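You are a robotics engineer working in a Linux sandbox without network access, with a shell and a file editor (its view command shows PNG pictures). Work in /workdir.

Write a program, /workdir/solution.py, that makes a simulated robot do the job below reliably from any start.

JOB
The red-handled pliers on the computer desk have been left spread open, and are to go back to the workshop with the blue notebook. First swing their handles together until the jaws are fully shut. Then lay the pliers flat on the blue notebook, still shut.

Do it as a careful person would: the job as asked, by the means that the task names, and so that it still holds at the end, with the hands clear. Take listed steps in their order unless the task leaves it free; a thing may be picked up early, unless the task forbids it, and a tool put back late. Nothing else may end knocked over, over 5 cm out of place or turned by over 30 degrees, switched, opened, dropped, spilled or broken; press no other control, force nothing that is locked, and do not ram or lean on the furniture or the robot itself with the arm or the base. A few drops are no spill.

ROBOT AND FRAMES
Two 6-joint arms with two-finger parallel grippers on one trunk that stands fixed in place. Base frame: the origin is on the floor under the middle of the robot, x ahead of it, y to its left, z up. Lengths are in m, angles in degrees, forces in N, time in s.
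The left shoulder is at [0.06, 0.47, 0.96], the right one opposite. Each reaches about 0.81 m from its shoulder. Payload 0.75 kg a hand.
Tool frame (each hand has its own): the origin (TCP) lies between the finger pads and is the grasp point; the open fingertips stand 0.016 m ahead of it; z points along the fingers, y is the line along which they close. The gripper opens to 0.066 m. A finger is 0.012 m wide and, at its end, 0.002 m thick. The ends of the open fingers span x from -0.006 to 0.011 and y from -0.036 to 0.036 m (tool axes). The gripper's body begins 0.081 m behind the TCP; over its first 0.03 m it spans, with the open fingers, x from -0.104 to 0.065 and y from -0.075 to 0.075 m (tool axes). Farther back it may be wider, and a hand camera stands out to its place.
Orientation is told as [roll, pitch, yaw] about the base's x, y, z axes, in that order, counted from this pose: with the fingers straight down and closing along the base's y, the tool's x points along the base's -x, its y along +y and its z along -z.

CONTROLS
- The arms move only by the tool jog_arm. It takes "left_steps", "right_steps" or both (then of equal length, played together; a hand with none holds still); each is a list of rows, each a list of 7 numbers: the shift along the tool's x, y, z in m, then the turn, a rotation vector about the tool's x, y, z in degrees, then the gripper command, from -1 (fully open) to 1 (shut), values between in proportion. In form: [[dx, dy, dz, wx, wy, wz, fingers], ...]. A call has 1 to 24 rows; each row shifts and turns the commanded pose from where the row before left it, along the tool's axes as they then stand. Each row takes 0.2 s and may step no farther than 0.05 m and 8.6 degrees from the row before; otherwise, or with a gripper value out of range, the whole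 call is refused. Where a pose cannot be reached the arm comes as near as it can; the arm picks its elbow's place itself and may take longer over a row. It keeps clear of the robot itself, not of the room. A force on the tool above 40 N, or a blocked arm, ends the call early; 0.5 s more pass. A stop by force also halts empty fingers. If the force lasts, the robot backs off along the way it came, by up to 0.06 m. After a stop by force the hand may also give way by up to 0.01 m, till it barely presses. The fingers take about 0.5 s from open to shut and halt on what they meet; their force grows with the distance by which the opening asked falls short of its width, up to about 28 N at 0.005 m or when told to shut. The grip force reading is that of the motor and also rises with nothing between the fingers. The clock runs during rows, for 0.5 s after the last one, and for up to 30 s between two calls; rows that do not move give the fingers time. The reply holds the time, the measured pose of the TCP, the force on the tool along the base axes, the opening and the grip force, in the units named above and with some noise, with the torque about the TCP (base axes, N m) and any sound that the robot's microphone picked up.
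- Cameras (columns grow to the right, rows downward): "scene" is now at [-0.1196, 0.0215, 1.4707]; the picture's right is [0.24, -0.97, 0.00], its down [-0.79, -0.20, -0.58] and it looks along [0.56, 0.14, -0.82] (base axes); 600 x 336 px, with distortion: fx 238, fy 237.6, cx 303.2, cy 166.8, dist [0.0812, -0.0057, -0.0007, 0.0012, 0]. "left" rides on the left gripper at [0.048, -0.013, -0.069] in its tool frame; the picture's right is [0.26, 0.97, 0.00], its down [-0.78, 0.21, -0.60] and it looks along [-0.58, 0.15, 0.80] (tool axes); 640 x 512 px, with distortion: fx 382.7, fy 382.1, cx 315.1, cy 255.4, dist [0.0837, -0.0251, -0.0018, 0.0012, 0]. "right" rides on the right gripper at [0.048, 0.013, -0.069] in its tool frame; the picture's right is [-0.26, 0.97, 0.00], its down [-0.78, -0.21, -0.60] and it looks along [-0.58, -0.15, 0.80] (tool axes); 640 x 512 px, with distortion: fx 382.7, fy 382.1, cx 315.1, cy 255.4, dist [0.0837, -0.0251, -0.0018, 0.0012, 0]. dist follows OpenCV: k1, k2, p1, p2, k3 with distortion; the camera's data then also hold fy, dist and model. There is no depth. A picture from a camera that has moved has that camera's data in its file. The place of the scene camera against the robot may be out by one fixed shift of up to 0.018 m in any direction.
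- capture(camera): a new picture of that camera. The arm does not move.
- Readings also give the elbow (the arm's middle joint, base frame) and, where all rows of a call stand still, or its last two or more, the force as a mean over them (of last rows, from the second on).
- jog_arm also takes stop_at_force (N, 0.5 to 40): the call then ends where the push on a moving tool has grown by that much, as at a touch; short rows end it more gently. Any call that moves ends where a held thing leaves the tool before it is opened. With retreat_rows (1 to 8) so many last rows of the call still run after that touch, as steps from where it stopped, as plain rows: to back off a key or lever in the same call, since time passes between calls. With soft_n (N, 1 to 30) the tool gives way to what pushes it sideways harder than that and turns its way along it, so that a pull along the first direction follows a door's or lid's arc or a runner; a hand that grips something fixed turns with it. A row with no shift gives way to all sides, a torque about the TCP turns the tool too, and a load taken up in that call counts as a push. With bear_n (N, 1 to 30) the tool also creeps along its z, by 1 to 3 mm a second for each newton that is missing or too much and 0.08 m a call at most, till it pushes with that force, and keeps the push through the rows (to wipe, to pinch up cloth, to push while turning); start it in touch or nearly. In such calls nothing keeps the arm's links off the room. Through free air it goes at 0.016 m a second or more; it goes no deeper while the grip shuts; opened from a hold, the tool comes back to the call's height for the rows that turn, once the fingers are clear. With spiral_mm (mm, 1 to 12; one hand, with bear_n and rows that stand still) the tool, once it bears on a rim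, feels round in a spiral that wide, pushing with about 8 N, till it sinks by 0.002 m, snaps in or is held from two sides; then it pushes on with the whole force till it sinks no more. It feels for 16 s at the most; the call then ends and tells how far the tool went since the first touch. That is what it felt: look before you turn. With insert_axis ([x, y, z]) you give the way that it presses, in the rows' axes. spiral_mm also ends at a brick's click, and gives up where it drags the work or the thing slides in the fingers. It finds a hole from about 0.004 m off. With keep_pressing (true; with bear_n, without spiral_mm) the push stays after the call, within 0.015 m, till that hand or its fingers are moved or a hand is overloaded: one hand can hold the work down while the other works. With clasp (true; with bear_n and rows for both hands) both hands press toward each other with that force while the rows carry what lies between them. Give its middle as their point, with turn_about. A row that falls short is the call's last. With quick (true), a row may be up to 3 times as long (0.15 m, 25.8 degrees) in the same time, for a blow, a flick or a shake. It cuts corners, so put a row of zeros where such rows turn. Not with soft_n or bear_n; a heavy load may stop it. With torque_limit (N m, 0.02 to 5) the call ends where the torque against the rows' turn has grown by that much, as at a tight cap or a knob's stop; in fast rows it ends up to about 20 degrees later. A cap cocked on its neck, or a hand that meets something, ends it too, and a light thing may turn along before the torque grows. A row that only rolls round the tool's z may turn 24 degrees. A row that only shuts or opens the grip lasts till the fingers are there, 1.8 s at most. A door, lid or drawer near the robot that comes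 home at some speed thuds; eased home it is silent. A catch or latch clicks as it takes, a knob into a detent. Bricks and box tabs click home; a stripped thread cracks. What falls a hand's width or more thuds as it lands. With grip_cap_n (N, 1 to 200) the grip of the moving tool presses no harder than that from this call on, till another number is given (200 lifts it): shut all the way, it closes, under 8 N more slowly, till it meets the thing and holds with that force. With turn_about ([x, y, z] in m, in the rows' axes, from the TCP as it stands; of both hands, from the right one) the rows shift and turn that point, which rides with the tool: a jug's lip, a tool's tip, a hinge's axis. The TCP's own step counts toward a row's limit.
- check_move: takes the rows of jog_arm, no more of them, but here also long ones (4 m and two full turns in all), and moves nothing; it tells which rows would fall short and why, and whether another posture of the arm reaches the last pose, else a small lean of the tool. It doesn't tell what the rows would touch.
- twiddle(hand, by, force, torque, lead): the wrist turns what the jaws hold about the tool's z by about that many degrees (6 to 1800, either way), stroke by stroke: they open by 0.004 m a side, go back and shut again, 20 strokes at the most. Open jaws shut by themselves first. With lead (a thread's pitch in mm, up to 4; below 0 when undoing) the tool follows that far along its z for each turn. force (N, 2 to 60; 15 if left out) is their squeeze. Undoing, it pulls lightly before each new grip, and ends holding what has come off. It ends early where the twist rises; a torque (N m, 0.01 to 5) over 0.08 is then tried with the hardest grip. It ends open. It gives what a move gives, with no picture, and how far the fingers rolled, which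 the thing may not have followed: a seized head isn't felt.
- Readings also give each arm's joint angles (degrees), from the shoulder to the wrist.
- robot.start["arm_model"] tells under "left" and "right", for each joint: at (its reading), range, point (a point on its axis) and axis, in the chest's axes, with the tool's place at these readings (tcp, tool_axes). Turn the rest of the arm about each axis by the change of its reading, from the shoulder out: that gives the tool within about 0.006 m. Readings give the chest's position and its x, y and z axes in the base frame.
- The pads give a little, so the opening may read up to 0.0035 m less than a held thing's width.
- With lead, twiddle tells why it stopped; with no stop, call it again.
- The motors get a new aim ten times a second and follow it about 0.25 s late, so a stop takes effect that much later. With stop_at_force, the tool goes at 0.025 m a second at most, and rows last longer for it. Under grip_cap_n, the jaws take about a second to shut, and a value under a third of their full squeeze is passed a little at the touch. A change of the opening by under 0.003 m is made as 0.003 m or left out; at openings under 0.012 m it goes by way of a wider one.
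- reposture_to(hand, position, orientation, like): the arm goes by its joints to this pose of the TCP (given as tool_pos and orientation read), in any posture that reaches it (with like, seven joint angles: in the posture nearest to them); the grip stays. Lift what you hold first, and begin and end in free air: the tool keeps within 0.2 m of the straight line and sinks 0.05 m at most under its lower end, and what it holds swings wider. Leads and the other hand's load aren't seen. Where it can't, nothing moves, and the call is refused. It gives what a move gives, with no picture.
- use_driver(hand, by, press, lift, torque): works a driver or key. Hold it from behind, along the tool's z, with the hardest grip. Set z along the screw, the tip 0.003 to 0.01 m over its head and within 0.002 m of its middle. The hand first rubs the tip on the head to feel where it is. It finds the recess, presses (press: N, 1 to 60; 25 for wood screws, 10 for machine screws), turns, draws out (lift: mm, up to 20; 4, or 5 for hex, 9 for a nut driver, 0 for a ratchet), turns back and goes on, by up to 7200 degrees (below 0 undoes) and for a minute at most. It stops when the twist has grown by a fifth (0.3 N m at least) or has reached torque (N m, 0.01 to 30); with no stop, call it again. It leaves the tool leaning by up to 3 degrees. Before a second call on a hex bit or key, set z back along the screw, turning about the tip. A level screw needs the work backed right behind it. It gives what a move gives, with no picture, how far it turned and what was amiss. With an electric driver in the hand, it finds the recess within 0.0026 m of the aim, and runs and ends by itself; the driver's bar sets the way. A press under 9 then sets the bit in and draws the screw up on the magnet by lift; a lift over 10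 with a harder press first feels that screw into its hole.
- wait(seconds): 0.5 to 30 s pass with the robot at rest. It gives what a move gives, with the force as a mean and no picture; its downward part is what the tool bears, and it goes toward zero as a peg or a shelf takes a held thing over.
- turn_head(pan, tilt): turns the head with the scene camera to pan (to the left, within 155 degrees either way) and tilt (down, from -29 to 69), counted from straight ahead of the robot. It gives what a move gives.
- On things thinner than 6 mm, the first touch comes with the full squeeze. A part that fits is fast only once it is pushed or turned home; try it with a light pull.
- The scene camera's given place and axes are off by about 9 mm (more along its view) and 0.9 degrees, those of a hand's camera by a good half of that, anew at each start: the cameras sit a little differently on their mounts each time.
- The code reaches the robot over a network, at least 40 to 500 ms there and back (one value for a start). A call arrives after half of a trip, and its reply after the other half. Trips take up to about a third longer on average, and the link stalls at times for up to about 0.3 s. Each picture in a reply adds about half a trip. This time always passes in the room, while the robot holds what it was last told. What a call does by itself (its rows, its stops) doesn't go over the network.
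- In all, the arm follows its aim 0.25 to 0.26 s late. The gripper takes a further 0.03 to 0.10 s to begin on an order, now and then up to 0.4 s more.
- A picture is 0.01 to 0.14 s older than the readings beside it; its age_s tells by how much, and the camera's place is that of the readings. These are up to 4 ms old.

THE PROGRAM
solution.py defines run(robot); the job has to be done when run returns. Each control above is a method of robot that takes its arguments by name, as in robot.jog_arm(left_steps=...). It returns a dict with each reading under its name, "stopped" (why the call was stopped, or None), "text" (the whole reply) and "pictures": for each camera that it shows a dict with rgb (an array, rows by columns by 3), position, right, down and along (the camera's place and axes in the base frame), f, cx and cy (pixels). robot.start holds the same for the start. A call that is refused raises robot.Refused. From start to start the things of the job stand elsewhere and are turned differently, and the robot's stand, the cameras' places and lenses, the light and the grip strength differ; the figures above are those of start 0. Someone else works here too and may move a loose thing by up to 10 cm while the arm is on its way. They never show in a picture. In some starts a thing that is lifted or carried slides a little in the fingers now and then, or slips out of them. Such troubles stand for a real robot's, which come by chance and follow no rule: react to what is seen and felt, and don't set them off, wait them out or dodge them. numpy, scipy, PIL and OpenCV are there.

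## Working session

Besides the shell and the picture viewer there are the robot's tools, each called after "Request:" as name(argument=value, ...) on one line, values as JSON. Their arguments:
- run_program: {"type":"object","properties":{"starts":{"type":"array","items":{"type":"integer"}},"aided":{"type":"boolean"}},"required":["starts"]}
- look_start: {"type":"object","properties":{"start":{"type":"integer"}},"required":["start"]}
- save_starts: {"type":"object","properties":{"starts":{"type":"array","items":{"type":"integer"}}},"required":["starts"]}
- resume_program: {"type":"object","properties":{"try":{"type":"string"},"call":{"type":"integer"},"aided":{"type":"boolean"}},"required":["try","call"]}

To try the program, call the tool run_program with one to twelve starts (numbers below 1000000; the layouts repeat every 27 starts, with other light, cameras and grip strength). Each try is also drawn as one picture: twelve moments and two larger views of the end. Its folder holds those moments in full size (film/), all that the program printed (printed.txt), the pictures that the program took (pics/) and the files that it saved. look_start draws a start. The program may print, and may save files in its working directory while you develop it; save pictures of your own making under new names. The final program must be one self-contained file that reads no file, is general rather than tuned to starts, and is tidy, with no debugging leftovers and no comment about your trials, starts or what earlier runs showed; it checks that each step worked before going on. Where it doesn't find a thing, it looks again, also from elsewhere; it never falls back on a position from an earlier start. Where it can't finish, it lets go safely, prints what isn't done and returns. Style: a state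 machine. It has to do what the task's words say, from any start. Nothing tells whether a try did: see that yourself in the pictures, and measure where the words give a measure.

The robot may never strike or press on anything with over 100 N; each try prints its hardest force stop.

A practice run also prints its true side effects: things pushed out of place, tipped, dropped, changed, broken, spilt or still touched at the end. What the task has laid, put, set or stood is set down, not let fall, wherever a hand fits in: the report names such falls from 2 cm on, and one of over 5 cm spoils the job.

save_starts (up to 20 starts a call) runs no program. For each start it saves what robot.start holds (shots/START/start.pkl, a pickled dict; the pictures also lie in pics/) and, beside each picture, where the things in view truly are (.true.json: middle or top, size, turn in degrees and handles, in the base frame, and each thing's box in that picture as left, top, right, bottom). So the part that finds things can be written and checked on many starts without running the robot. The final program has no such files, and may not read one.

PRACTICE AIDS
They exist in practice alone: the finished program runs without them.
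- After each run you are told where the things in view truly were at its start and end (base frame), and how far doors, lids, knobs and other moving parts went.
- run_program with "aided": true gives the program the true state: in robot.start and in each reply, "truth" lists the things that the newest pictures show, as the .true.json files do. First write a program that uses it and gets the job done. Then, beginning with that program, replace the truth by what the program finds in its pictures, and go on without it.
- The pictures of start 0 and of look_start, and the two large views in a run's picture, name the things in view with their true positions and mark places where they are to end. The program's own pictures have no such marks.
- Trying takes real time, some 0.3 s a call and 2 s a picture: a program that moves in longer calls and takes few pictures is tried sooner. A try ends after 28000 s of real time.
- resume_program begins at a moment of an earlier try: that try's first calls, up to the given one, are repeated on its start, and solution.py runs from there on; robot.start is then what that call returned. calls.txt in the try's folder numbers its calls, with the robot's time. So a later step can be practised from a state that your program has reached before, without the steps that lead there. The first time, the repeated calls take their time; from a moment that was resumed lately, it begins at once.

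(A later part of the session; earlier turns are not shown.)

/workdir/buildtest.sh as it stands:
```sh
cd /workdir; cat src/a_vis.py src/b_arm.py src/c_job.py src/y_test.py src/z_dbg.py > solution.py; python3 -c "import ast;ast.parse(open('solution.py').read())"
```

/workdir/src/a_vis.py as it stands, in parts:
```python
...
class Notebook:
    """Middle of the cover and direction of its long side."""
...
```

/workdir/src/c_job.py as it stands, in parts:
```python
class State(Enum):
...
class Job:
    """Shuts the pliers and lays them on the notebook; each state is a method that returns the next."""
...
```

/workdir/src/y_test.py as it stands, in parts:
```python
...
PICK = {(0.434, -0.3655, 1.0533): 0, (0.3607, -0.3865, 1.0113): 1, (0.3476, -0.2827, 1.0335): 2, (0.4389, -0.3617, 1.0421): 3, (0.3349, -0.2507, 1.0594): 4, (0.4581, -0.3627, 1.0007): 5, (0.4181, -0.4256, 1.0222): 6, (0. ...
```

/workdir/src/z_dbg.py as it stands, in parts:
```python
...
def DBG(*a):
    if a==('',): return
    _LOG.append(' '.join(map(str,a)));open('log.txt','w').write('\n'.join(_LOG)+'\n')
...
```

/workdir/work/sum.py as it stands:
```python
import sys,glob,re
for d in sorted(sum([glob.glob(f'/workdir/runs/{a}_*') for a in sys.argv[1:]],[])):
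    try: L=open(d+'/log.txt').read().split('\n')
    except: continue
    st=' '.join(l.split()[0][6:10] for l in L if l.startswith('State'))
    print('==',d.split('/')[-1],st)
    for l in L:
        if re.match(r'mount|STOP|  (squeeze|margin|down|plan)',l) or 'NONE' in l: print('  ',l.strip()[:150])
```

Request:
run_program(starts=[1,5,6,7], aided=true)

```text
start 1: the program ran to its end; ended at 147 s after 89 calls; force stops 0; side effects: none; picture: runs/015_start1/film.png
truly, at the start (base frame, m): pliers' moving handle middle [0.408, -0.116, 0.762], turned to 23.9 degrees (shut 0.0, open 25.0); pliers middle [0.334, -0.113, 0.764], turned 90.0 degrees; notebook middle [0.568, -0.188, 0.756], turned 93.0 degrees; loose cable tie middle [0.388, -0.025, 0.754]; loose data lead middle [0.408, 0.184, 0.778]; keyboard enter key middle [0.324, 0.211, 0.774], slid to -0.0 (shut 0.0, open 0.003); loose cable tie middle [0.377, -0.077, 0.754]; video plug middle [0.453, 0.187, 0.758], turned -30.0 degrees; computer keyboard middle [0.313, 0.263, 0.765], turned -92.0 degrees; mouse mat middle [0.309, -0.13, 0.751], turned 0.0 degrees; computer mouse middle [0.25, -0.21, 0.77], turned 0.0 degrees; monitor power button middle [0.651, -0.02, 0.809], slid to -0.0 (shut 0.0, open 0.003); computer monitor middle [0.659, 0.215, 0.932], turned -90.0 degrees; keyboard F3 key middle [0.395, 0.402, 0.777], slid to -0.0 (shut 0.0, open 0.003); keyboard F2 key middle [0.395, 0.422, 0.777], slid to -0.0 (shut 0.0, open 0.003); steel coupon middle [0.377, -0.768, 0.805], turned -92.0 degrees
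truly, at the end (base frame, m): pliers' moving handle middle [0.596, -0.145, 0.772], turned to 0.0 degrees (shut 0.0, open 25.0); pliers middle [0.572, -0.197, 0.772], turned 175.0 degrees; notebook middle [0.568, -0.188, 0.756], turned 93.0 degrees; loose cable tie middle [0.379, -0.079, 0.755]; monitor power button middle [0.651, -0.02, 0.809], slid to -0.0 (shut 0.0, open 0.003); loose cable tie middle [0.381, -0.02, 0.754]; mouse mat middle [0.31, -0.13, 0.751], turned 0.0 degrees; computer monitor plug middle [0.775, -0.15, 0.87], turned -90.0 degrees; computer mouse middle [0.251, -0.21, 0.77], turned 0.0 degrees; computer monitor cord middle [0.732, -0.053, 0.778]; keyboard enter key middle [0.324, 0.211, 0.774], slid to -0.0 (shut 0.0, open 0.003); computer power button middle [0.354, 0.547, 1.085], slid to -0.0 (shut 0.0, open 0.003); computer keyboard middle [0.313, 0.263, 0.765], turned -91.0 degrees; loose data lead middle [0.408, 0.184, 0.778]; keyboard F3 key middle [0.395, 0.402, 0.777], slid to -0.0 (shut 0.0, open 0.003); video plug middle [0.453, 0.187, 0.758], turned -30.0 degrees
truly, parts that move: pliers' moving handle turns from 0 (shut) to 25 (open) degrees: 23.9 at the start, 0 to 23.9 on the way, 0 at the end; keyboard enter key slides from 0 (shut) to 3 (open) mm: -0 at the start, -0 to -0 on the way, -0 at the end; monitor power button slides from 0 (shut) to 3 (open) mm: -0 at the start, -0 to -0 on the way, -0 at the end; keyboard F3 key slides from 0 (shut) to 3 (open) mm: -0 at the start, -0 to -0 on the way, -0 at the end; keyboard F2 key slides from 0 (shut) to 3 (open) mm: -0 at the start, -0 to -0 on the way, -0 at the end; keyboard F1 key slides from 0 (shut) to 3 (open) mm: -0 at the start, -0 to -0 on the way, -0 at the end;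 keyboard escape key slides from 0 (shut) to 3 (open) mm: -0 at the start, -0 to -0 on the way, -0 at the end; computer power button slides from 0 (shut) to 3 (open) mm: -0 at the start, -0 to -0 on the way, -0 at the end
SHUT: stopped in row 17 (right hand): the held thing left the tool; the commanded pose is now the measured one

start 5: the program ran to its end; ended at 139 s after 84 calls; force stops 0; side effects: none; picture: runs/015_start5/film.png
truly, at the start (base frame, m): pliers' moving handle middle [0.46, -0.116, 0.762], turned to 24.9 degrees (shut 0.0, open 25.0); pliers middle [0.385, -0.114, 0.764], turned 90.0 degrees; notebook middle [0.603, -0.125, 0.756], turned 0.0 degrees; computer mouse middle [0.3, -0.21, 0.77], turned 0.0 degrees; loose cable tie middle [0.298, -0.071, 0.754]; keyboard enter key middle [0.374, 0.211, 0.774], slid to -0.0 (shut 0.0, open 0.003); loose cable tie middle [0.438, -0.025, 0.754]; loose data lead middle [0.458, 0.184, 0.778]; mouse mat middle [0.359, -0.13, 0.751], turned 0.0 degrees; computer keyboard middle [0.363, 0.263, 0.765], turned -92.0 degrees; video plug middle [0.503, 0.187, 0.758], turned -30.0 degrees; computer monitor plug middle [0.825, -0.15, 0.87], turned -90.0 degrees
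truly, at the end (base frame, m): pliers' moving handle middle [0.569, -0.108, 0.772], turned to -0.0 degrees (shut 0.0, open 25.0); pliers middle [0.621, -0.134, 0.772], turned -97.0 degrees; notebook middle [0.603, -0.125, 0.756], turned 0.0 degrees; computer monitor plug middle [0.825, -0.15, 0.87], turned -90.0 degrees; monitor power button middle [0.701, -0.02, 0.809], slid to -0.0 (shut 0.0, open 0.003); mouse mat middle [0.359, -0.13, 0.751], turned 0.0 degrees; loose cable tie middle [0.438, -0.025, 0.754]; computer monitor cord middle [0.782, -0.053, 0.778]; keyboard enter key middle [0.374, 0.211, 0.774], slid to -0.0 (shut 0.0, open 0.003); computer mouse middle [0.3, -0.21, 0.77], turned 0.0 degrees; computer keyboard middle [0.363, 0.263, 0.765], turned -92.0 degrees; loose data lead middle [0.458, 0.184, 0.778]; loose cable tie middle [0.299, -0.071, 0.754]; keyboard F3 key middle [0.445, 0.402, 0.777], slid to -0.0 (shut 0.0, open 0.003); keyboard F2 key middle [0.445, 0.422, 0.777], slid to -0.0 (shut 0.0, open 0.003); keyboard F1 key middle [0.446, 0.443, 0.777], slid to -0.0 (shut 0.0, open 0.003)
truly, parts that move: pliers' moving handle turns from 0 (shut) to 25 (open) degrees: 24.9 at the start, -0 to 24.9 on the way, -0 at the end; keyboard enter key slides from 0 (shut) to 3 (open) mm: -0 at the start, -0 to -0 on the way, -0 at the end; keyboard F3 key slides from 0 (shut) to 3 (open) mm: -0 at the start, -0 to -0 on the way, -0 at the end; keyboard F2 key slides from 0 (shut) to 3 (open) mm: -0 at the start, -0 to -0 on the way, -0 at the end; keyboard F1 key slides from 0 (shut) to 3 (open) mm: -0 at the start, -0 to -0 on the way, -0 at the end; keyboard escape key slides from 0 (shut) to 3 (open) mm: -0 at the start, -0 to -0 on the way,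 -0 at the end; monitor power button slides from 0 (shut) to 3 (open) mm: -0 at the start, -0 to -0 on the way, -0 at the end; desk upper drawer slides from 0 (shut) to 362 (open) mm: 0 at the start, 0 to 0 on the way, 0 at the end

start 6: the program ran to its end; ended at 157 s after 81 calls; force stops 0; side effects: none; picture: runs/015_start6/film.png
truly, at the start (base frame, m): pliers' moving handle middle [0.41, -0.166, 0.762], turned to 24.9 degrees (shut 0.0, open 25.0); pliers middle [0.335, -0.164, 0.764], turned 90.0 degrees; notebook middle [0.553, -0.175, 0.756], turned 0.0 degrees; loose cable tie middle [0.388, -0.075, 0.754]; keyboard enter key middle [0.324, 0.161, 0.774], slid to -0.0 (shut 0.0, open 0.003); loose data lead middle [0.408, 0.134, 0.778]; mouse mat middle [0.309, -0.18, 0.751], turned 0.0 degrees; computer keyboard middle [0.313, 0.213, 0.765], turned -92.0 degrees; video plug middle [0.453, 0.137, 0.758], turned -30.0 degrees; computer mouse middle [0.25, -0.26, 0.77], turned 0.0 degrees; monitor power button middle [0.651, -0.07, 0.809], slid to -0.0 (shut 0.0, open 0.003); keyboard F3 key middle [0.395, 0.352, 0.777], slid to -0.0 (shut 0.0, open 0.003); keyboard F2 key middle [0.395, 0.372, 0.777], slid to -0.0 (shut 0.0, open 0.003); computer monitor middle [0.659, 0.165, 0.932], turned -90.0 degrees; computer monitor plug middle [0.775, -0.2, 0.87], turned -90.0 degrees; steel coupon middle [0.421, -0.819, 0.805], turned -87.0 degrees
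truly, at the end (base frame, m): pliers' moving handle middle [0.523, -0.153, 0.772], turned to -0.0 degrees (shut 0.0, open 25.0); pliers middle [0.576, -0.176, 0.772], turned -94.0 degrees; notebook middle [0.553, -0.175, 0.756], turned 0.0 degrees; computer monitor plug middle [0.775, -0.2, 0.87], turned -90.0 degrees; monitor power button middle [0.651, -0.07, 0.809], slid to -0.0 (shut 0.0, open 0.003); computer power button middle [0.354, 0.497, 1.085], slid to -0.0 (shut 0.0, open 0.003); computer monitor cord middle [0.732, -0.103, 0.778]; loose cable tie middle [0.388, -0.075, 0.754]; mouse mat middle [0.309, -0.18, 0.751], turned 0.0 degrees; keyboard enter key middle [0.324, 0.161, 0.774], slid to -0.0 (shut 0.0, open 0.003); computer keyboard middle [0.313, 0.213, 0.765], turned -92.0 degrees; computer mouse middle [0.25, -0.26, 0.77], turned 0.0 degrees; keyboard F3 key middle [0.395, 0.352, 0.777], slid to -0.0 (shut 0.0, open 0.003); loose data lead middle [0.408, 0.134, 0.778]; keyboard F2 key middle [0.395, 0.372, 0.777], slid to -0.0 (shut 0.0, open 0.003); keyboard F1 key middle [0.396, 0.393, 0.777], slid to -0.0 (shut 0.0, open 0.003)
truly, parts that move: pliers' moving handle turns from 0 (shut) to 25 (open) degrees: 24.9 at the start, -0 to 24.9 on the way, -0 at the end; keyboard enter key slides from 0 (shut) to 3 (open) mm: -0 at the start, -0 to -0 on the way, -0 at the end; monitor power button slides from 0 (shut) to 3 (open) mm: -0 at the start, -0 to -0 on the way, -0 at the end; keyboard F3 key slides from 0 (shut) to 3 (open) mm: -0 at the start, -0 to -0 on the way, -0 at the end; keyboard F2 key slides from 0 (shut) to 3 (open) mm: -0 at the start, -0 to -0 on the way, -0 at the end; computer power button slides from 0 (shut) to 3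 (open) mm: -0 at the start, -0 to -0 on the way, -0 at the end; keyboard F1 key slides from 0 (shut) to 3 (open) mm: -0 at the start, -0 to -0 on the way, -0 at the end; keyboard escape key slides from 0 (shut) to 3 (open) mm: -0 at the start, -0 to -0 on the way, -0 at the end
SHUT: stopped in row 16 (right hand): the held thing left the tool; the commanded pose is now the measured one

start 7: the program ran to its end; ended at 151 s after 84 calls; force stops 0; side effects: none; picture: runs/015_start7/film.png
truly, at the start (base frame, m): pliers' moving handle middle [0.41, -0.116, 0.762], turned to 24.9 degrees (shut 0.0, open 25.0); pliers middle [0.335, -0.114, 0.764], turned 90.0 degrees; notebook middle [0.553, -0.125, 0.756], turned 0.0 degrees; loose cable tie middle [0.388, -0.025, 0.754]; loose data lead middle [0.408, 0.184, 0.778]; loose cable tie middle [0.378, -0.078, 0.754]; keyboard enter key middle [0.324, 0.211, 0.774], slid to -0.0 (shut 0.0, open 0.003); video plug middle [0.453, 0.187, 0.758], turned -30.0 degrees; mouse mat middle [0.309, -0.13, 0.751], turned 0.0 degrees; computer keyboard middle [0.313, 0.263, 0.765], turned -92.0 degrees; computer mouse middle [0.25, -0.21, 0.77], turned 0.0 degrees; monitor power button middle [0.651, -0.02, 0.809], slid to -0.0 (shut 0.0, open 0.003); computer monitor middle [0.659, 0.215, 0.932], turned -90.0 degrees; steel coupon middle [0.463, -0.769, 0.805], turned -85.0 degrees; keyboard F3 key middle [0.395, 0.402, 0.777], slid to -0.0 (shut 0.0, open 0.003); keyboard F2 key middle [0.395, 0.422, 0.777], slid to -0.0 (shut 0.0, open 0.003)
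truly, at the end (base frame, m): pliers' moving handle middle [0.521, -0.102, 0.772], turned to -0.0 degrees (shut 0.0, open 25.0); pliers middle [0.575, -0.121, 0.772], turned -90.0 degrees; notebook middle [0.553, -0.125, 0.756], turned 0.0 degrees; monitor power button middle [0.651, -0.02, 0.809], slid to -0.0 (shut 0.0, open 0.003); computer monitor plug middle [0.775, -0.15, 0.87], turned -90.0 degrees; loose cable tie middle [0.379, -0.079, 0.754]; computer monitor cord middle [0.732, -0.053, 0.778]; loose cable tie middle [0.388, -0.025, 0.754]; mouse mat middle [0.309, -0.13, 0.751], turned 0.0 degrees; keyboard enter key middle [0.324, 0.211, 0.774], slid to -0.0 (shut 0.0, open 0.003); computer power button middle [0.354, 0.547, 1.085], slid to -0.0 (shut 0.0, open 0.003); computer keyboard middle [0.313, 0.263, 0.765], turned -91.0 degrees; loose data lead middle [0.408, 0.184, 0.778]; computer mouse middle [0.25, -0.21, 0.77], turned 0.0 degrees; keyboard F3 key middle [0.395, 0.402, 0.777], slid to -0.0 (shut 0.0, open 0.003); video plug middle [0.453, 0.187, 0.758], turned -30.0 degrees
truly, parts that move: pliers' moving handle turns from 0 (shut) to 25 (open) degrees: 24.9 at the start, -0 to 24.9 on the way, -0 at the end; keyboard enter key slides from 0 (shut) to 3 (open) mm: -0 at the start, -0 to -0 on the way, -0 at the end; monitor power button slides from 0 (shut) to 3 (open) mm: -0 at the start, -0 to -0 on the way, -0 at the end; keyboard F3 key slides from 0 (shut) to 3 (open) mm: -0 at the start, -0 to -0 on the way, -0 at the end; keyboard F2 key slides from 0 (shut) to 3 (open) mm: -0 at the start, -0 to -0 on the way, -0 at the end; keyboard F1 key slides from 0 (shut) to 3 (open) mm: -0 at the start, -0 to -0 on the way, -0 at the end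; keyboard escape key slides from 0 (shut) to 3 (open) mm: -0 at the start, -0 to -0 on the way, -0 at the end; computer power button slides from 0 (shut) to 3 (open) mm: -0 at the start, -0 to -0 on the way, -0 at the end
```

```bash
cd /workdir && python3 work/sum.py 015 | grep -v 'mount\|plan\|STOPPED'; cd work; python3 - <<'E'
import cv2,glob,numpy as np
rows=[]
for s in (1,7):
    f=sorted(glob.glob(f'../runs/015_start{s}/film/*'))
    print(len(f),f[:2])
    rows.append(cv2.imread(f'../runs/015_start{s}/film.png')[:590])
cv2.imwrite('a.png',np.vstack(rows))
E
```

```text
== 015_start1 PREP SEAR SURV SHUT SURV SHUT BACK SURV GRAS LIFT CARR CARR LAY_ SURV
   down 0.0129 | T [0.312, -0.042, 0.765] [-0.08, -0.13, 0.99] 19.2 170.0
   STOP-- TEST BEGINS (-0.05, 0.04, 180) | T [0.312, -0.042, 0.765] [-0.08, -0.13, 0.99] 19.2 170.0
   squeeze -0.0204 0.0358 0.3 | T [0.318, -0.039, 0.762] [-0.02, 0.03, 1.0] 3.6 175.0
   down 0.0202 | T [0.538, -0.168, 0.772] [-0.04, -0.01, 1.0] -0.0 175.0
   margin 0.0052 0.7
== 015_start5 PREP SEAR SURV SHUT SURV GRAS LIFT CARR CARR LAY_ SURV
   down 0.015 | T [0.472, -0.076, 0.768] [-0.11, -0.02, 0.99] 23.6 102.0
   STOP-- TEST BEGINS (0.06, 0.0, 110) | T [0.472, -0.075, 0.764] [-0.14, 0.01, 0.99] 23.5 101.0
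   squeeze -0.0182 0.0341 0.0 | T [0.475, -0.081, 0.763] [-0.16, 0.01, 0.99] -0.0 107.0
   down 0.0206 | T [0.59, -0.167, 0.773] [-0.14, -0.04, 0.99] -0.0 -97.0
   margin 0.0153 0.66
== 015_start6 PREP SEAR SURV SHUT BACK SURV GRAS LIFT CARR CARR LAY_ SURV
   down 0.0177 | T [0.368, -0.089, 0.762] [-0.04, 0.01, 1.0] 22.1 90.0
   STOP-- TEST BEGINS (0.0, 0.04, 102) | T [0.368, -0.09, 0.763] [-0.03, 0.0, 1.0] 22.1 90.0
   down 0.0278 | T [0.548, -0.211, 0.772] [-0.04, -0.05, 1.0] 0.0 -94.0
   margin 0.0137 0.66
== 015_start7 PREP SEAR SURV SHUT SURV GRAS LIFT CARR CARR LAY_ SURV
   down 0.0143 | T [0.307, -0.107, 0.764] [0.01, -0.1, 0.99] 23.4 -144.0
   STOP-- TEST BEGINS (-0.06, -0.02, -140) | T [0.307, -0.107, 0.763] [0.02, -0.1, 0.99] 23.4 -144.0
   squeeze -0.0185 0.0374 13.5 | T [0.31, -0.11, 0.762] [-0.05, 0.01, 1.0] -0.0 -129.0
   down 0.028 | T [0.549, -0.157, 0.772] [-0.04, -0.05, 1.0] -0.0 -90.0
   margin 0.0097 0.61
12 ['../runs/015_start1/film/00_0s.png', '../runs/015_start1/film/01_6s.png']
12 ['../runs/015_start7/film/00_0s.png', '../runs/015_start7/film/01_7s.png']
```

View /workdir/work/a.png

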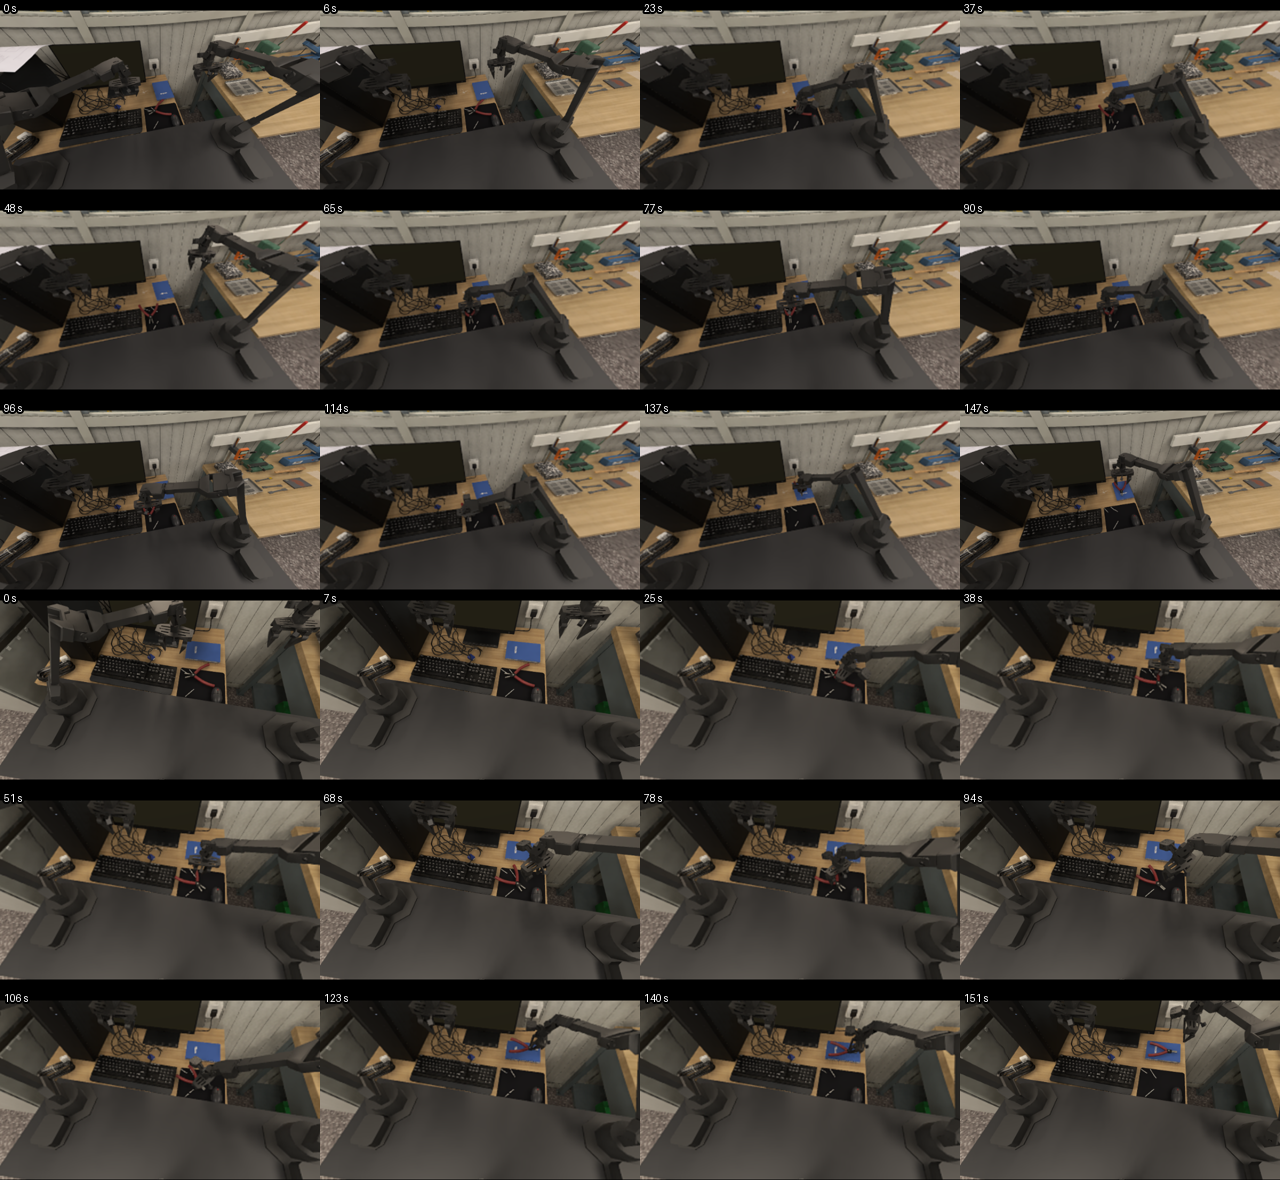

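```bash
cd /workdir && cp src/y_test.py work/y_test_relocate.py && { cat <<'E'


_job_run = run
def run(robot):
    global spot_pliers
    mode = PICK[tuple(robot.start['right_tool_pos'])]
    DBG('STOP-- MODE', mode)
    done = Counter()
    def after(name, f):
        old = getattr(Job, name)
        def new(self, *a):
            out = old(self, *a); done[name] += 1
            return f(self, out, done[name])
        setattr(Job, name, new)
    def shift_nb(d, a):
        def f(self, out, n):
            if n == 1: self.notebook = Notebook(self.notebook.middle + d, self.notebook.heading + a)
            return out
        return f
    if mode == 0: after('search', shift_nb([-0.07, 0.05, 0], 0.3))
    if mode == 1:
        after('search', shift_nb([-0.03, 0.075, 0], 0.2))
        old = Job.notebook_moved
        def nm(self, view):
            done['nm'] += 1
            return False if done['nm'] == 1 else old(self, view)
        Job.notebook_moved = nm
    if mode in (2, 3):
        def blank(self, out, n):
            if n <= 4 or mode == 3: out.rgb[:] = 90
            return out
        after('scene_view', blank)
    if mode == 3: after('hand_view', blank)
    if mode == 4:
        def f(self, out, n):
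            if n == 1: self.pliers.place = self.pliers.place + [0.05, -0.07, 0]
            if out is State.GRASP and not done['x']: done['x'] = 1; self.pliers.place = self.pliers.place + [-0.08, 0.03, 0]
            return out
        after('survey', f)
    _job_run(robot)
E
tail -1 work/y_test_relocate.py; } > src/y_test.py; bash buildtest.sh
```

```text
(no output)
```

Request:
run_program(starts=[0,1,2,3,4], aided=true)

```text
start 0: the program ran to its end; ended at 88 s after 54 calls; force stops 0; side effects: none; picture: runs/016_start0/film.png
truly, at the start (base frame, m): pliers' moving handle middle [0.46, -0.116, 0.762], turned to 24.9 degrees (shut 0.0, open 25.0); pliers middle [0.385, -0.114, 0.764], turned 90.0 degrees; notebook middle [0.629, -0.165, 0.756], turned -98.0 degrees; keyboard enter key middle [0.374, 0.211, 0.774], slid to -0.0 (shut 0.0, open 0.003); loose data lead middle [0.458, 0.184, 0.778]; loose cable tie middle [0.438, -0.025, 0.754]; loose cable tie middle [0.428, -0.078, 0.754]; computer keyboard middle [0.363, 0.263, 0.765], turned -92.0 degrees; video plug middle [0.503, 0.187, 0.758], turned -30.0 degrees; mouse mat middle [0.359, -0.13, 0.751], turned 0.0 degrees; computer mouse middle [0.3, -0.21, 0.77], turned 0.0 degrees; monitor power button middle [0.701, -0.02, 0.809], slid to -0.0 (shut 0.0, open 0.003); keyboard F3 key middle [0.445, 0.402, 0.777], slid to -0.0 (shut 0.0, open 0.003); computer monitor middle [0.709, 0.215, 0.932], turned -90.0 degrees; keyboard F2 key middle [0.445, 0.422, 0.777], slid to -0.0 (shut 0.0, open 0.003)
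truly, at the end (base frame, m): pliers' moving handle middle [0.658, -0.148, 0.772], turned to -0.0 degrees (shut 0.0, open 25.0); pliers middle [0.629, -0.198, 0.772], turned 170.0 degrees; notebook middle [0.629, -0.165, 0.756], turned -98.0 degrees; loose cable tie middle [0.426, -0.079, 0.754]; monitor power button middle [0.701, -0.02, 0.809], slid to -0.0 (shut 0.0, open 0.003); loose cable tie middle [0.437, -0.025, 0.754]; mouse mat middle [0.359, -0.13, 0.751], turned 0.0 degrees; computer monitor plug middle [0.825, -0.15, 0.87], turned -90.0 degrees; computer mouse middle [0.3, -0.21, 0.77], turned 0.0 degrees; computer monitor cord middle [0.782, -0.053, 0.778]; computer power button middle [0.404, 0.547, 1.085], slid to -0.0 (shut 0.0, open 0.003); keyboard enter key middle [0.374, 0.211, 0.774], slid to -0.0 (shut 0.0, open 0.003); computer keyboard middle [0.363, 0.263, 0.765], turned -92.0 degrees; loose data lead middle [0.458, 0.184, 0.778]; keyboard F3 key middle [0.445, 0.402, 0.777], slid to -0.0 (shut 0.0, open 0.003); keyboard F2 key middle [0.445, 0.422, 0.777], slid to -0.0 (shut 0.0, open 0.003)
truly, parts that move: pliers' moving handle turns from 0 (shut) to 25 (open) degrees: 24.9 at the start, -0 to 24.9 on the way, -0 at the end; keyboard enter key slides from 0 (shut) to 3 (open) mm: -0 at the start, -0 to -0 on the way, -0 at the end; monitor power button slides from 0 (shut) to 3 (open) mm: -0 at the start, -0 to -0 on the way, -0 at the end; keyboard F3 key slides from 0 (shut) to 3 (open) mm: -0 at the start, -0 to -0 on the way, -0 at the end; keyboard F2 key slides from 0 (shut) to 3 (open) mm: -0 at the start, -0 to -0 on the way, -0 at the end; keyboard F1 key slides from 0 (shut) to 3 (open) mm: -0 at the start, -0 to -0 on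 the way, -0 at the end; keyboard escape key slides from 0 (shut) to 3 (open) mm: -0 at the start, -0 to -0 on the way, -0 at the end; computer power button slides from 0 (shut) to 3 (open) mm: -0 at the start, -0 to -0 on the way, -0 at the end

start 1: the program ran to its end; ended at 114 s after 78 calls; force stops 0; side effects: none; picture: runs/016_start1/film.png
truly, at the start (base frame, m): pliers' moving handle middle [0.408, -0.116, 0.762], turned to 23.9 degrees (shut 0.0, open 25.0); pliers middle [0.334, -0.113, 0.764], turned 90.0 degrees; notebook middle [0.568, -0.188, 0.756], turned 93.0 degrees; loose cable tie middle [0.388, -0.025, 0.754]; loose data lead middle [0.408, 0.184, 0.778]; keyboard enter key middle [0.324, 0.211, 0.774], slid to -0.0 (shut 0.0, open 0.003); loose cable tie middle [0.377, -0.077, 0.754]; video plug middle [0.453, 0.187, 0.758], turned -30.0 degrees; computer keyboard middle [0.313, 0.263, 0.765], turned -92.0 degrees; mouse mat middle [0.309, -0.13, 0.751], turned 0.0 degrees; computer mouse middle [0.25, -0.21, 0.77], turned 0.0 degrees; monitor power button middle [0.651, -0.02, 0.809], slid to -0.0 (shut 0.0, open 0.003); computer monitor middle [0.659, 0.215, 0.932], turned -90.0 degrees; keyboard F3 key middle [0.395, 0.402, 0.777], slid to -0.0 (shut 0.0, open 0.003); keyboard F2 key middle [0.395, 0.422, 0.777], slid to -0.0 (shut 0.0, open 0.003); steel coupon middle [0.377, -0.768, 0.805], turned -92.0 degrees
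truly, at the end (base frame, m): pliers' moving handle middle [0.595, -0.157, 0.772], turned to 0.0 degrees (shut 0.0, open 25.0); pliers middle [0.574, -0.211, 0.772], turned 178.0 degrees; notebook middle [0.568, -0.188, 0.756], turned 93.0 degrees; loose cable tie middle [0.377, -0.077, 0.754]; loose cable tie middle [0.388, -0.025, 0.754]; mouse mat middle [0.309, -0.13, 0.751], turned 0.0 degrees; monitor power button middle [0.651, -0.02, 0.809], slid to -0.0 (shut 0.0, open 0.003); computer monitor plug middle [0.775, -0.15, 0.87], turned -90.0 degrees; computer mouse middle [0.25, -0.21, 0.77], turned 0.0 degrees; computer power button middle [0.354, 0.547, 1.085], slid to -0.0 (shut 0.0, open 0.003); keyboard enter key middle [0.324, 0.211, 0.774], slid to -0.0 (shut 0.0, open 0.003); computer monitor cord middle [0.732, -0.053, 0.778]; computer keyboard middle [0.313, 0.263, 0.765], turned -92.0 degrees; loose data lead middle [0.408, 0.184, 0.778]; keyboard F3 key middle [0.395, 0.402, 0.777], slid to -0.0 (shut 0.0, open 0.003); keyboard F2 key middle [0.395, 0.422, 0.777], slid to -0.0 (shut 0.0, open 0.003)
truly, parts that move: pliers' moving handle turns from 0 (shut) to 25 (open) degrees: 23.9 at the start, -0 to 24 on the way, 0 at the end; keyboard enter key slides from 0 (shut) to 3 (open) mm: -0 at the start, -0 to -0 on the way, -0 at the end; monitor power button slides from 0 (shut) to 3 (open) mm: -0 at the start, -0 to -0 on the way, -0 at the end; keyboard F3 key slides from 0 (shut) to 3 (open) mm: -0 at the start, -0 to -0 on the way, -0 at the end; keyboard F2 key slides from 0 (shut) to 3 (open) mm: -0 at the start, -0 to -0 on the way, -0 at the end; keyboard F1 key slides from 0 (shut) to 3 (open) mm: -0 at the start, -0 to -0 on the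 way, -0 at the end; keyboard escape key slides from 0 (shut) to 3 (open) mm: -0 at the start, -0 to -0 on the way, -0 at the end; computer power button slides from 0 (shut) to 3 (open) mm: -0 at the start, -0 to -0 on the way, -0 at the end

start 2: the program ran to its end; ended at 123 s after 76 calls; force stops 0; side effects: none; picture: runs/016_start2/film.png
truly, at the start (base frame, m): pliers' moving handle middle [0.41, -0.116, 0.762], turned to 24.9 degrees (shut 0.0, open 25.0); pliers middle [0.335, -0.114, 0.764], turned 90.0 degrees; notebook middle [0.582, -0.203, 0.756], turned -92.0 degrees; loose cable tie middle [0.388, -0.025, 0.754]; loose cable tie middle [0.378, -0.078, 0.754]; loose data lead middle [0.408, 0.184, 0.778]; mouse mat middle [0.309, -0.13, 0.751], turned 0.0 degrees; computer mouse middle [0.25, -0.21, 0.77], turned 0.0 degrees; keyboard enter key middle [0.324, 0.211, 0.774], slid to -0.0 (shut 0.0, open 0.003); video plug middle [0.453, 0.187, 0.758], turned -30.0 degrees; computer keyboard middle [0.313, 0.263, 0.765], turned -92.0 degrees; monitor power button middle [0.651, -0.02, 0.809], slid to -0.0 (shut 0.0, open 0.003); computer monitor middle [0.659, 0.215, 0.932], turned -90.0 degrees; keyboard F3 key middle [0.395, 0.402, 0.777], slid to -0.0 (shut 0.0, open 0.003); computer monitor cord middle [0.732, -0.053, 0.778]
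truly, at the end (base frame, m): pliers' moving handle middle [0.609, -0.176, 0.772], turned to 0.0 degrees (shut 0.0, open 25.0); pliers middle [0.586, -0.228, 0.772], turned 175.0 degrees; notebook middle [0.582, -0.203, 0.756], turned -92.0 degrees; loose cable tie middle [0.378, -0.078, 0.754]; monitor power button middle [0.651, -0.02, 0.809], slid to -0.0 (shut 0.0, open 0.003); mouse mat middle [0.309, -0.13, 0.751], turned 0.0 degrees; loose cable tie middle [0.388, -0.025, 0.754]; computer monitor plug middle [0.775, -0.15, 0.87], turned -90.0 degrees; computer mouse middle [0.25, -0.21, 0.77], turned 0.0 degrees; computer monitor cord middle [0.732, -0.053, 0.778]; keyboard enter key middle [0.324, 0.211, 0.774], slid to -0.0 (shut 0.0, open 0.003); computer keyboard middle [0.313, 0.263, 0.765], turned -92.0 degrees; loose data lead middle [0.408, 0.184, 0.778]; keyboard F3 key middle [0.395, 0.402, 0.777], slid to -0.0 (shut 0.0, open 0.003); keyboard F2 key middle [0.395, 0.422, 0.777], slid to -0.0 (shut 0.0, open 0.003); video plug middle [0.453, 0.187, 0.758], turned -30.0 degrees
truly, parts that move: pliers' moving handle turns from 0 (shut) to 25 (open) degrees: 24.9 at the start, -0 to 24.9 on the way, 0 at the end; keyboard enter key slides from 0 (shut) to 3 (open) mm: -0 at the start, -0 to -0 on the way, -0 at the end; monitor power button slides from 0 (shut) to 3 (open) mm: -0 at the start, -0 to -0 on the way, -0 at the end; keyboard F3 key slides from 0 (shut) to 3 (open) mm: -0 at the start, -0 to -0 on the way, -0 at the end; keyboard F2 key slides from 0 (shut) to 3 (open) mm: -0 at the start, -0 to -0 on the way, -0 at the end; keyboard F1 key slides from 0 (shut) to 3 (open) mm: -0 at the start, -0 to -0 on the way, -0 at the end; keyboard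 escape key slides from 0 (shut) to 3 (open) mm: -0 at the start, -0 to -0 on the way, -0 at the end; computer power button slides from 0 (shut) to 3 (open) mm: -0 at the start, -0 to -0 on the way, -0 at the end
SHUT: stopped in row 17 (right hand): the held thing left the tool; the commanded pose is now the measured one

start 3: the program ran to its end; ended at 37 s after 20 calls; force stops 0; side effects: none; picture: runs/016_start3/film.png
truly, at the start (base frame, m): pliers' moving handle middle [0.408, -0.117, 0.762], turned to 24.0 degrees (shut 0.0, open 25.0); pliers middle [0.334, -0.113, 0.764], turned 90.0 degrees; notebook middle [0.568, -0.168, 0.756], turned -84.0 degrees; loose cable tie middle [0.388, -0.025, 0.754]; loose cable tie middle [0.377, -0.077, 0.754]; mouse mat middle [0.309, -0.13, 0.751], turned 0.0 degrees; keyboard enter key middle [0.324, 0.211, 0.774], slid to -0.0 (shut 0.0, open 0.003); loose data lead middle [0.408, 0.184, 0.778]; computer mouse middle [0.25, -0.21, 0.77], turned 0.0 degrees; video plug middle [0.453, 0.187, 0.758], turned -30.0 degrees; computer keyboard middle [0.313, 0.263, 0.765], turned -92.0 degrees; computer monitor plug middle [0.775, -0.15, 0.87], turned -90.0 degrees; monitor power button middle [0.651, -0.02, 0.809], slid to -0.0 (shut 0.0, open 0.003)
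truly, at the end (base frame, m): pliers' moving handle middle [0.408, -0.117, 0.762], turned to 24.0 degrees (shut 0.0, open 25.0); pliers middle [0.334, -0.113, 0.764], turned 90.0 degrees; notebook middle [0.568, -0.168, 0.756], turned -84.0 degrees; keyboard enter key middle [0.324, 0.211, 0.774], slid to -0.0 (shut 0.0, open 0.003); loose cable tie middle [0.377, -0.077, 0.754]; loose cable tie middle [0.388, -0.025, 0.754]; computer keyboard middle [0.313, 0.263, 0.765], turned -92.0 degrees; mouse mat middle [0.309, -0.13, 0.751], turned 0.0 degrees; loose data lead middle [0.408, 0.184, 0.778]; keyboard F3 key middle [0.395, 0.402, 0.777], slid to -0.0 (shut 0.0, open 0.003); computer mouse middle [0.25, -0.21, 0.77], turned 0.0 degrees; keyboard F2 key middle [0.395, 0.422, 0.777], slid to -0.0 (shut 0.0, open 0.003); video plug middle [0.453, 0.187, 0.758], turned -30.0 degrees; monitor power button middle [0.651, -0.02, 0.809], slid to -0.0 (shut 0.0, open 0.003); computer tower middle [0.501, 0.597, 0.949], turned -90.0 degrees; computer monitor middle [0.659, 0.215, 0.932], turned -90.0 degrees
truly, parts that move: pliers' moving handle turns from 0 (shut) to 25 (open) degrees: 24 at the start, 24 to 24 on the way, 24 at the end; keyboard enter key slides from 0 (shut) to 3 (open) mm: -0 at the start, -0 to -0 on the way, -0 at the end; monitor power button slides from 0 (shut) to 3 (open) mm: -0 at the start, -0 to -0 on the way, -0 at the end; computer power button slides from 0 (shut) to 3 (open) mm: -0 at the start, -0 to -0 on the way, -0 at the end; keyboard F3 key slides from 0 (shut) to 3 (open) mm: -0 at the start, -0 to -0 on the way, -0 at the end; keyboard F2 key slides from 0 (shut) to 3 (open) mm: -0 at the start, -0 to -0 on the way, -0 at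 the end; keyboard F1 key slides from 0 (shut) to 3 (open) mm: -0 at the start, -0 to -0 on the way, -0 at the end; keyboard escape key slides from 0 (shut) to 3 (open) mm: -0 at the start, -0 to -0 on the way, -0 at the end
Can't find the pliers.
Not done: the pliers aren't seen to be shut.
Not done: the pliers aren't seen to lie flat on the notebook.

start 4: the program ran to its end; ended at 106 s after 68 calls; force stops 0; side effects: none; picture: runs/016_start4/film.png
truly, at the start (base frame, m): pliers' moving handle middle [0.41, -0.116, 0.762], turned to 24.9 degrees (shut 0.0, open 25.0); pliers middle [0.335, -0.114, 0.764], turned 90.0 degrees; notebook middle [0.583, -0.186, 0.756], turned 87.0 degrees; loose cable tie middle [0.388, -0.025, 0.754]; loose data lead middle [0.408, 0.184, 0.778]; keyboard enter key middle [0.324, 0.211, 0.774], slid to -0.0 (shut 0.0, open 0.003); loose cable tie middle [0.378, -0.078, 0.754]; video plug middle [0.453, 0.187, 0.758], turned -30.0 degrees; computer keyboard middle [0.313, 0.263, 0.765], turned -92.0 degrees; mouse mat middle [0.309, -0.13, 0.751], turned 0.0 degrees; computer mouse middle [0.25, -0.21, 0.77], turned 0.0 degrees; monitor power button middle [0.651, -0.02, 0.809], slid to -0.0 (shut 0.0, open 0.003); computer monitor middle [0.659, 0.215, 0.932], turned -90.0 degrees; keyboard F3 key middle [0.395, 0.402, 0.777], slid to -0.0 (shut 0.0, open 0.003); keyboard F2 key middle [0.395, 0.422, 0.777], slid to -0.0 (shut 0.0, open 0.003); keyboard F1 key middle [0.396, 0.443, 0.777], slid to -0.0 (shut 0.0, open 0.003)
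truly, at the end (base frame, m): pliers' moving handle middle [0.605, -0.158, 0.772], turned to -0.0 degrees (shut 0.0, open 25.0); pliers middle [0.585, -0.213, 0.772], turned 180.0 degrees; notebook middle [0.583, -0.186, 0.756], turned 87.0 degrees; loose cable tie middle [0.378, -0.078, 0.754]; monitor power button middle [0.651, -0.02, 0.809], slid to -0.0 (shut 0.0, open 0.003); loose cable tie middle [0.388, -0.025, 0.754]; mouse mat middle [0.309, -0.13, 0.751], turned 0.0 degrees; computer monitor plug middle [0.775, -0.15, 0.87], turned -90.0 degrees; computer mouse middle [0.25, -0.21, 0.77], turned 0.0 degrees; computer monitor cord middle [0.732, -0.053, 0.778]; keyboard enter key middle [0.324, 0.211, 0.774], slid to -0.0 (shut 0.0, open 0.003); computer keyboard middle [0.313, 0.263, 0.765], turned -92.0 degrees; loose data lead middle [0.408, 0.184, 0.778]; keyboard F3 key middle [0.395, 0.402, 0.777], slid to -0.0 (shut 0.0, open 0.003); keyboard F2 key middle [0.395, 0.422, 0.777], slid to -0.0 (shut 0.0, open 0.003); video plug middle [0.453, 0.187, 0.758], turned -30.0 degrees
truly, parts that move: pliers' moving handle turns from 0 (shut) to 25 (open) degrees: 24.9 at the start, -0 to 24.9 on the way, -0 at the end; keyboard enter key slides from 0 (shut) to 3 (open) mm: -0 at the start, -0 to -0 on the way, -0 at the end; monitor power button slides from 0 (shut) to 3 (open) mm: -0 at the start, -0 to -0 on the way, -0 at the end; keyboard F3 key slides from 0 (shut) to 3 (open) mm: -0 at the start, -0 to -0 on the way, -0 at the end; keyboard F2 key slides from 0 (shut) to 3 (open) mm: -0 at the start, -0 to -0 on the way, -0 at the end; keyboard F1 key slides from 0 (shut) to 3 (open) mm: -0 at the start, -0 to -0 on the way, -0 at the end; keyboard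 escape key slides from 0 (shut) to 3 (open) mm: -0 at the start, -0 to -0 on the way, -0 at the end
SHUT: stopped in row 16 (right hand): the held thing left the tool; the commanded pose is now the measured one
```

```bash
cd /workdir && python3 work/sum.py 016 | grep -v 'mount\|STOPPED'; grep -h 'notebook\|scene\|match' runs/016_start[012]/log.txt | cut -c1-140
```

```text
== 016_start0 PREP SEAR SURV SHUT SURV GRAS LIFT CARR CARR CARR LAY_ SURV
   STOP-- MODE 0
   squeeze -0.0173 0.0316 0.4 | T [0.412, -0.087, 0.762] [0.0, 0.0, 1.0] -0.0 101.0
   plan [ 0.527 -0.123  0.794] 187.0 0.018 0.077
   plan [ 0.527 -0.123  0.794] 187.0 0.018 0.075
   plan [ 0.596 -0.169  0.794] 172.0 0.017 0.037
   plan [ 0.596 -0.169  0.794] 172.0 0.017 0.037
   down 0.0227 | T [0.598, -0.166, 0.774] [-0.03, 0.01, 1.0] -0.0 170.0
   margin 0.0093 0.69
== 016_start1 PREP SEAR SURV SHUT SURV GRAS LIFT CARR CARR LAY_ SURV GRAS LIFT CARR LAY_ SURV
   STOP-- MODE 1
   squeeze -0.0179 0.0324 0.8 | T [0.362, -0.083, 0.764] [0.01, -0.02, 1.0] -0.0 102.0
   plan [ 0.509 -0.11   0.796] 193.0 0.018 0.089
   plan [ 0.509 -0.11   0.796] 193.0 0.018 0.091
   plan [ 0.509 -0.11   0.796] 193.0 0.018 0.092
   down 0.0167 | T [0.515, -0.119, 0.772] [-0.03, -0.09, 1.0] -0.0 -170.0
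   margin -0.0755 0.6
   plan [ 0.535 -0.181  0.796] 181.0 0.018 0.121
   plan [ 0.535 -0.181  0.796] 181.0 0.018 0.119
   down 0.0196 | T [0.538, -0.186, 0.775] [-0.09, -0.22, 0.97] 0.0 177.0
   margin 0.0079 0.7
== 016_start2 PREP SEAR SURV SHUT BACK SURV SHUT BACK SURV GRAS LIFT CARR CARR CARR LAY_ SURV
   STOP-- MODE 2
   plan [ 0.519 -0.205  0.796] 180.0 0.018 0.128
   plan [ 0.519 -0.205  0.796] 180.0 0.018 0.126
   plan [ 0.549 -0.204  0.796] 179.0 0.017 0.099
   plan [ 0.549 -0.204  0.796] 179.0 0.017 0.097
   down 0.0211 | T [0.551, -0.2, 0.772] [-0.02, -0.03, 1.0] -0.0 175.0
   margin 0.0128 0.68
== 016_start3 PREP SEAR GIVE
   STOP-- MODE 3
== 016_start4 PREP SEAR SURV SHUT BACK SURV SURV SHUT BACK SURV GRAS BACK SURV SURV GRAS LIFT CARR CARR LAY_ SURV
   STOP-- MODE 4
   track NONE | T [0.36, -0.078, 0.764] [0.02, -0.03, 1.0] 24.9 90.0
   track NONE | T [0.361, -0.083, 0.763] [0.01, -0.02, 1.0] 0.0 104.0
   survey NONE | T [0.361, -0.083, 0.763] [0.01, -0.02, 1.0] 0.0 104.0
   plan [ 0.55  -0.192  0.797] 176.0 0.018 0.098
   plan [ 0.55  -0.192  0.797] 176.0 0.018 0.1
   plan [ 0.55  -0.192  0.797] 176.0 0.018 0.099
   down 0.0263 | T [0.549, -0.188, 0.771] [-0.04, -0.05, 1.0] -0.0 180.0
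   margin 0.0129 0.69
  scene [ 0.437 -0.079  0.762] 105.0 0.98
  notebook [ 0.659 -0.166  0.762] 170.0 0.865 None
  match [-0.029  -0.0027  0.    ] 0.98 105.0
  match [-0.026  -0.0027  0.    ] 0.99 105.0
  match [-0.0383 -0.0033  0.    ] 0.01 175.0
  notebook [ 0.658 -0.167  0.762] 170.0 0.211 (array([ 0.589, -0.116,  0.762]), -0.344)
  match [0.0736 0.2547 0.    ] 0.0 55.0
  notebook [ 0.655 -0.167  0.762] 170.0 0.589 (array([ 0.658, -0.167,  0.762]), 0.587)
  notebook [-0.027 -0.006 -0.009] 2.0 0.686 None
  scene [ 0.362 -0.058  0.762] 105.0 0.98
  notebook [ 0.572 -0.163  0.762] 2.0 0.738 None
  match [-0.002  -0.0147  0.    ] 0.98 105.0
  match [ 0.0016 -0.0135  0.    ] 0.99 110.0
  match [ 0.1287 -0.2603  0.    ] 0.0 -85.0
  notebook [-0.033  0.081 -0.009] 170.0 0.598 None
  notebook [ 0.572 -0.166  0.762] 4.0 0.455 (array([ 0.542, -0.088,  0.762]), -0.246)
  match [-0.0075 -0.0096  0.    ] 0.34 170.0
  notebook [ 0.572 -0.163  0.762] 2.0 0.393 (array([ 0.572, -0.166,  0.762]), 0.39)
  notebook [-0.027  0.003 -0.009] 4.0 0.7 None
  scene [ 0.404 -0.46   0.762] 55.0 0.0
  notebook [ 0.14  -0.46   0.762] 0.0 0.0 None
  scene [ 0.404 -0.46   0.762] 55.0 0.0
  notebook [ 0.14  -0.46   0.762] 0.0 0.0 None
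  scene [ 0.404 -0.46   0.762] 55.0 0.0
  notebook [ 0.14  -0.46   0.762] 0.0 0.0 None
  scene [ 0.404 -0.46   0.762] 55.0 0.0
  notebook [ 0.14  -0.46   0.762] 0.0 0.0 None
  scene [ 0.359 -0.07   0.762] 105.0 0.13
  notebook [ 0.575 -0.193  0.762] 0.0 0.828 None
  scene [ 0.347 -0.07   0.762] 105.0 0.86
  notebook [ 0.566 -0.187  0.762] 0.0 0.827 None
  match [-0.011  -0.0177  0.    ] 0.97 105.0
  match [-0.008  -0.0207  0.    ] 0.97 105.0
  match [-0.011  -0.0177  0.    ] 0.98 105.0
  match [0.1077 0.2663 0.    ] 0.0 85.0
  notebook [ 0.596 -0.187  0.762] 178.0 0.448 (array([ 0.566, -0.187,  0.762]), 0.335)
  match [ 0.1112 -0.2577  0.    ] 0.0 -120.0
  notebook [ 0.596 -0.187  0.762] 178.0 0.553 (array([ 0.596, -0.187,  0.762]), 0.553)
  notebook [-0.03   0.006 -0.009] 2.0 0.683 None
```

```bash
cd /workdir && tail -42 runs/016_start1/log.txt | cut -c1-190
```

```text
   move [ 0.511 -0.106  0.786] off [ 0.3 -0.9  1.4] [-0.2 -0.1 -0.3]
   fit [(16, 16), (9, 12), (9, 12)]
   fit [(16, 16), (9, 12), (9, 12)]
   fit [(16, 16), (9, 12), (9, 12)]
   fit [(16, 16), (10, 12), (9, 12)]
  hold 0.0216 32.8 [ 0.5165 -0.1065  0.7732] h-166.5 z[-0.032  0.174] s-0.1 tool[-0.8 -1.3 14.8] lean[-4.1  1.5 -0. ] | T [0.517, -0.116, 0.772] [-0.03, -0.06, 1.0] -0.0 -169.0
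State.LIFT 86.4
   move [ 0.512 -0.109  0.809] off [-0.3  0.8 -1.9] [-0.  -0.1 -0.2]
   fit [(15, 16), (10, 12), (9, 12)]
   fit [(15, 16), (10, 12), (9, 12)]
   fit [(15, 16), (10, 12), (9, 12)]
   fit [(15, 16), (10, 12), (9, 12)]
   fit [(15, 16), (10, 12), (9, 12)]
  hold 0.0216 32.3 [ 0.5159 -0.1056  0.7938] h-166.7 z[-0.038 -0.019] s-0.0 tool[-0.5 -1.2 14.7] lean[-4.1  1.5 -0. ] | T [0.516, -0.114, 0.792] [-0.03, -0.25, 0.97] -0.0 -170.0
State.CARRY 89.8
  plan [ 0.535 -0.181  0.796] 181.0 0.018 0.121
   move [ 0.53  -0.182  0.809] off [0.3 1.4 1. ] [ 0.3 -0.1  0.1]
   fit [(16, 16), (9, 12), (5, 12)]
   fit [(16, 16), (9, 12), (5, 12)]
   fit [(16, 16), (9, 12), (5, 12)]
   fit [(16, 16), (9, 12), (5, 12)]
   fit [(11, 16), (5, 11), (2, 10)]
  hold 0.0216 32.9 [ 0.5353 -0.1795  0.7965] h-178.9 z[-0.038 -0.016] s-0.1 tool[-0.7 -1.1 14.9] lean[-4.1  1.5 -0. ] | T [0.535, -0.186, 0.794] [-0.06, -0.23, 0.97] 0.0 178.0
  match [-0.0075 -0.0096  0.    ] 0.34 170.0
  notebook [ 0.572 -0.163  0.762] 2.0 0.393 (array([ 0.572, -0.166,  0.762]), 0.39)
State.LAY_DOWN 93.8
  plan [ 0.535 -0.181  0.796] 181.0 0.018 0.119
   move [ 0.53  -0.181  0.8  ] off [-1.2 -0.6 -0.7] [-0.1  0.3 -0.3]
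   move [ 0.53  -0.181  0.796] off [-0.4 -0.9 -0.7] [-0.2  0.3 -0.3]
   move [ 0.53  -0.181  0.79 ] off [0.  0.6 2.5] [ 0.2 -0.1  0.2]
   move [ 0.53  -0.181  0.786] off [ 1.4 -0.3  5. ] [-0.1 -0.3 -0.1]
   move [ 0.53  -0.181  0.78 ] off [ 2.7  0.7 10.2] [ 0.2 -0.7 -0.2]
   move [ 0.533 -0.18   0.791] off [-0.1 -0.1  0.2] [-0.  -0.  -0.3]
  down 0.0196 | T [0.538, -0.186, 0.775] [-0.09, -0.22, 0.97] 0.0 177.0
   move [ 0.532 -0.18   0.831] off [-0.8  0.5  2. ] [ 0.   0.1 -0. ]
State.SURVEY 112.0
   move [ 0.491 -0.179  0.911] off [-0.5  1.2  0. ] [0.2 0.  0.1]
  spot [ 0.544 -0.185  0.777] 180.0 0.98
   fit [(58, 58), (12, 12), (12, 12)]
  survey [ 0.5446 -0.1845  0.7717] h-179.7 z[-0.043  0.057] s-0.0 tool[-53.9  -7.4 139.2] lean[-4.1  1.5 -0. ] | T [0.539, -0.185, 0.772] [0.0, 0.0, 1.0] 0.0 178.0
  notebook [-0.027  0.003 -0.009] 4.0 0.7 None
  margin 0.0079 0.7
```

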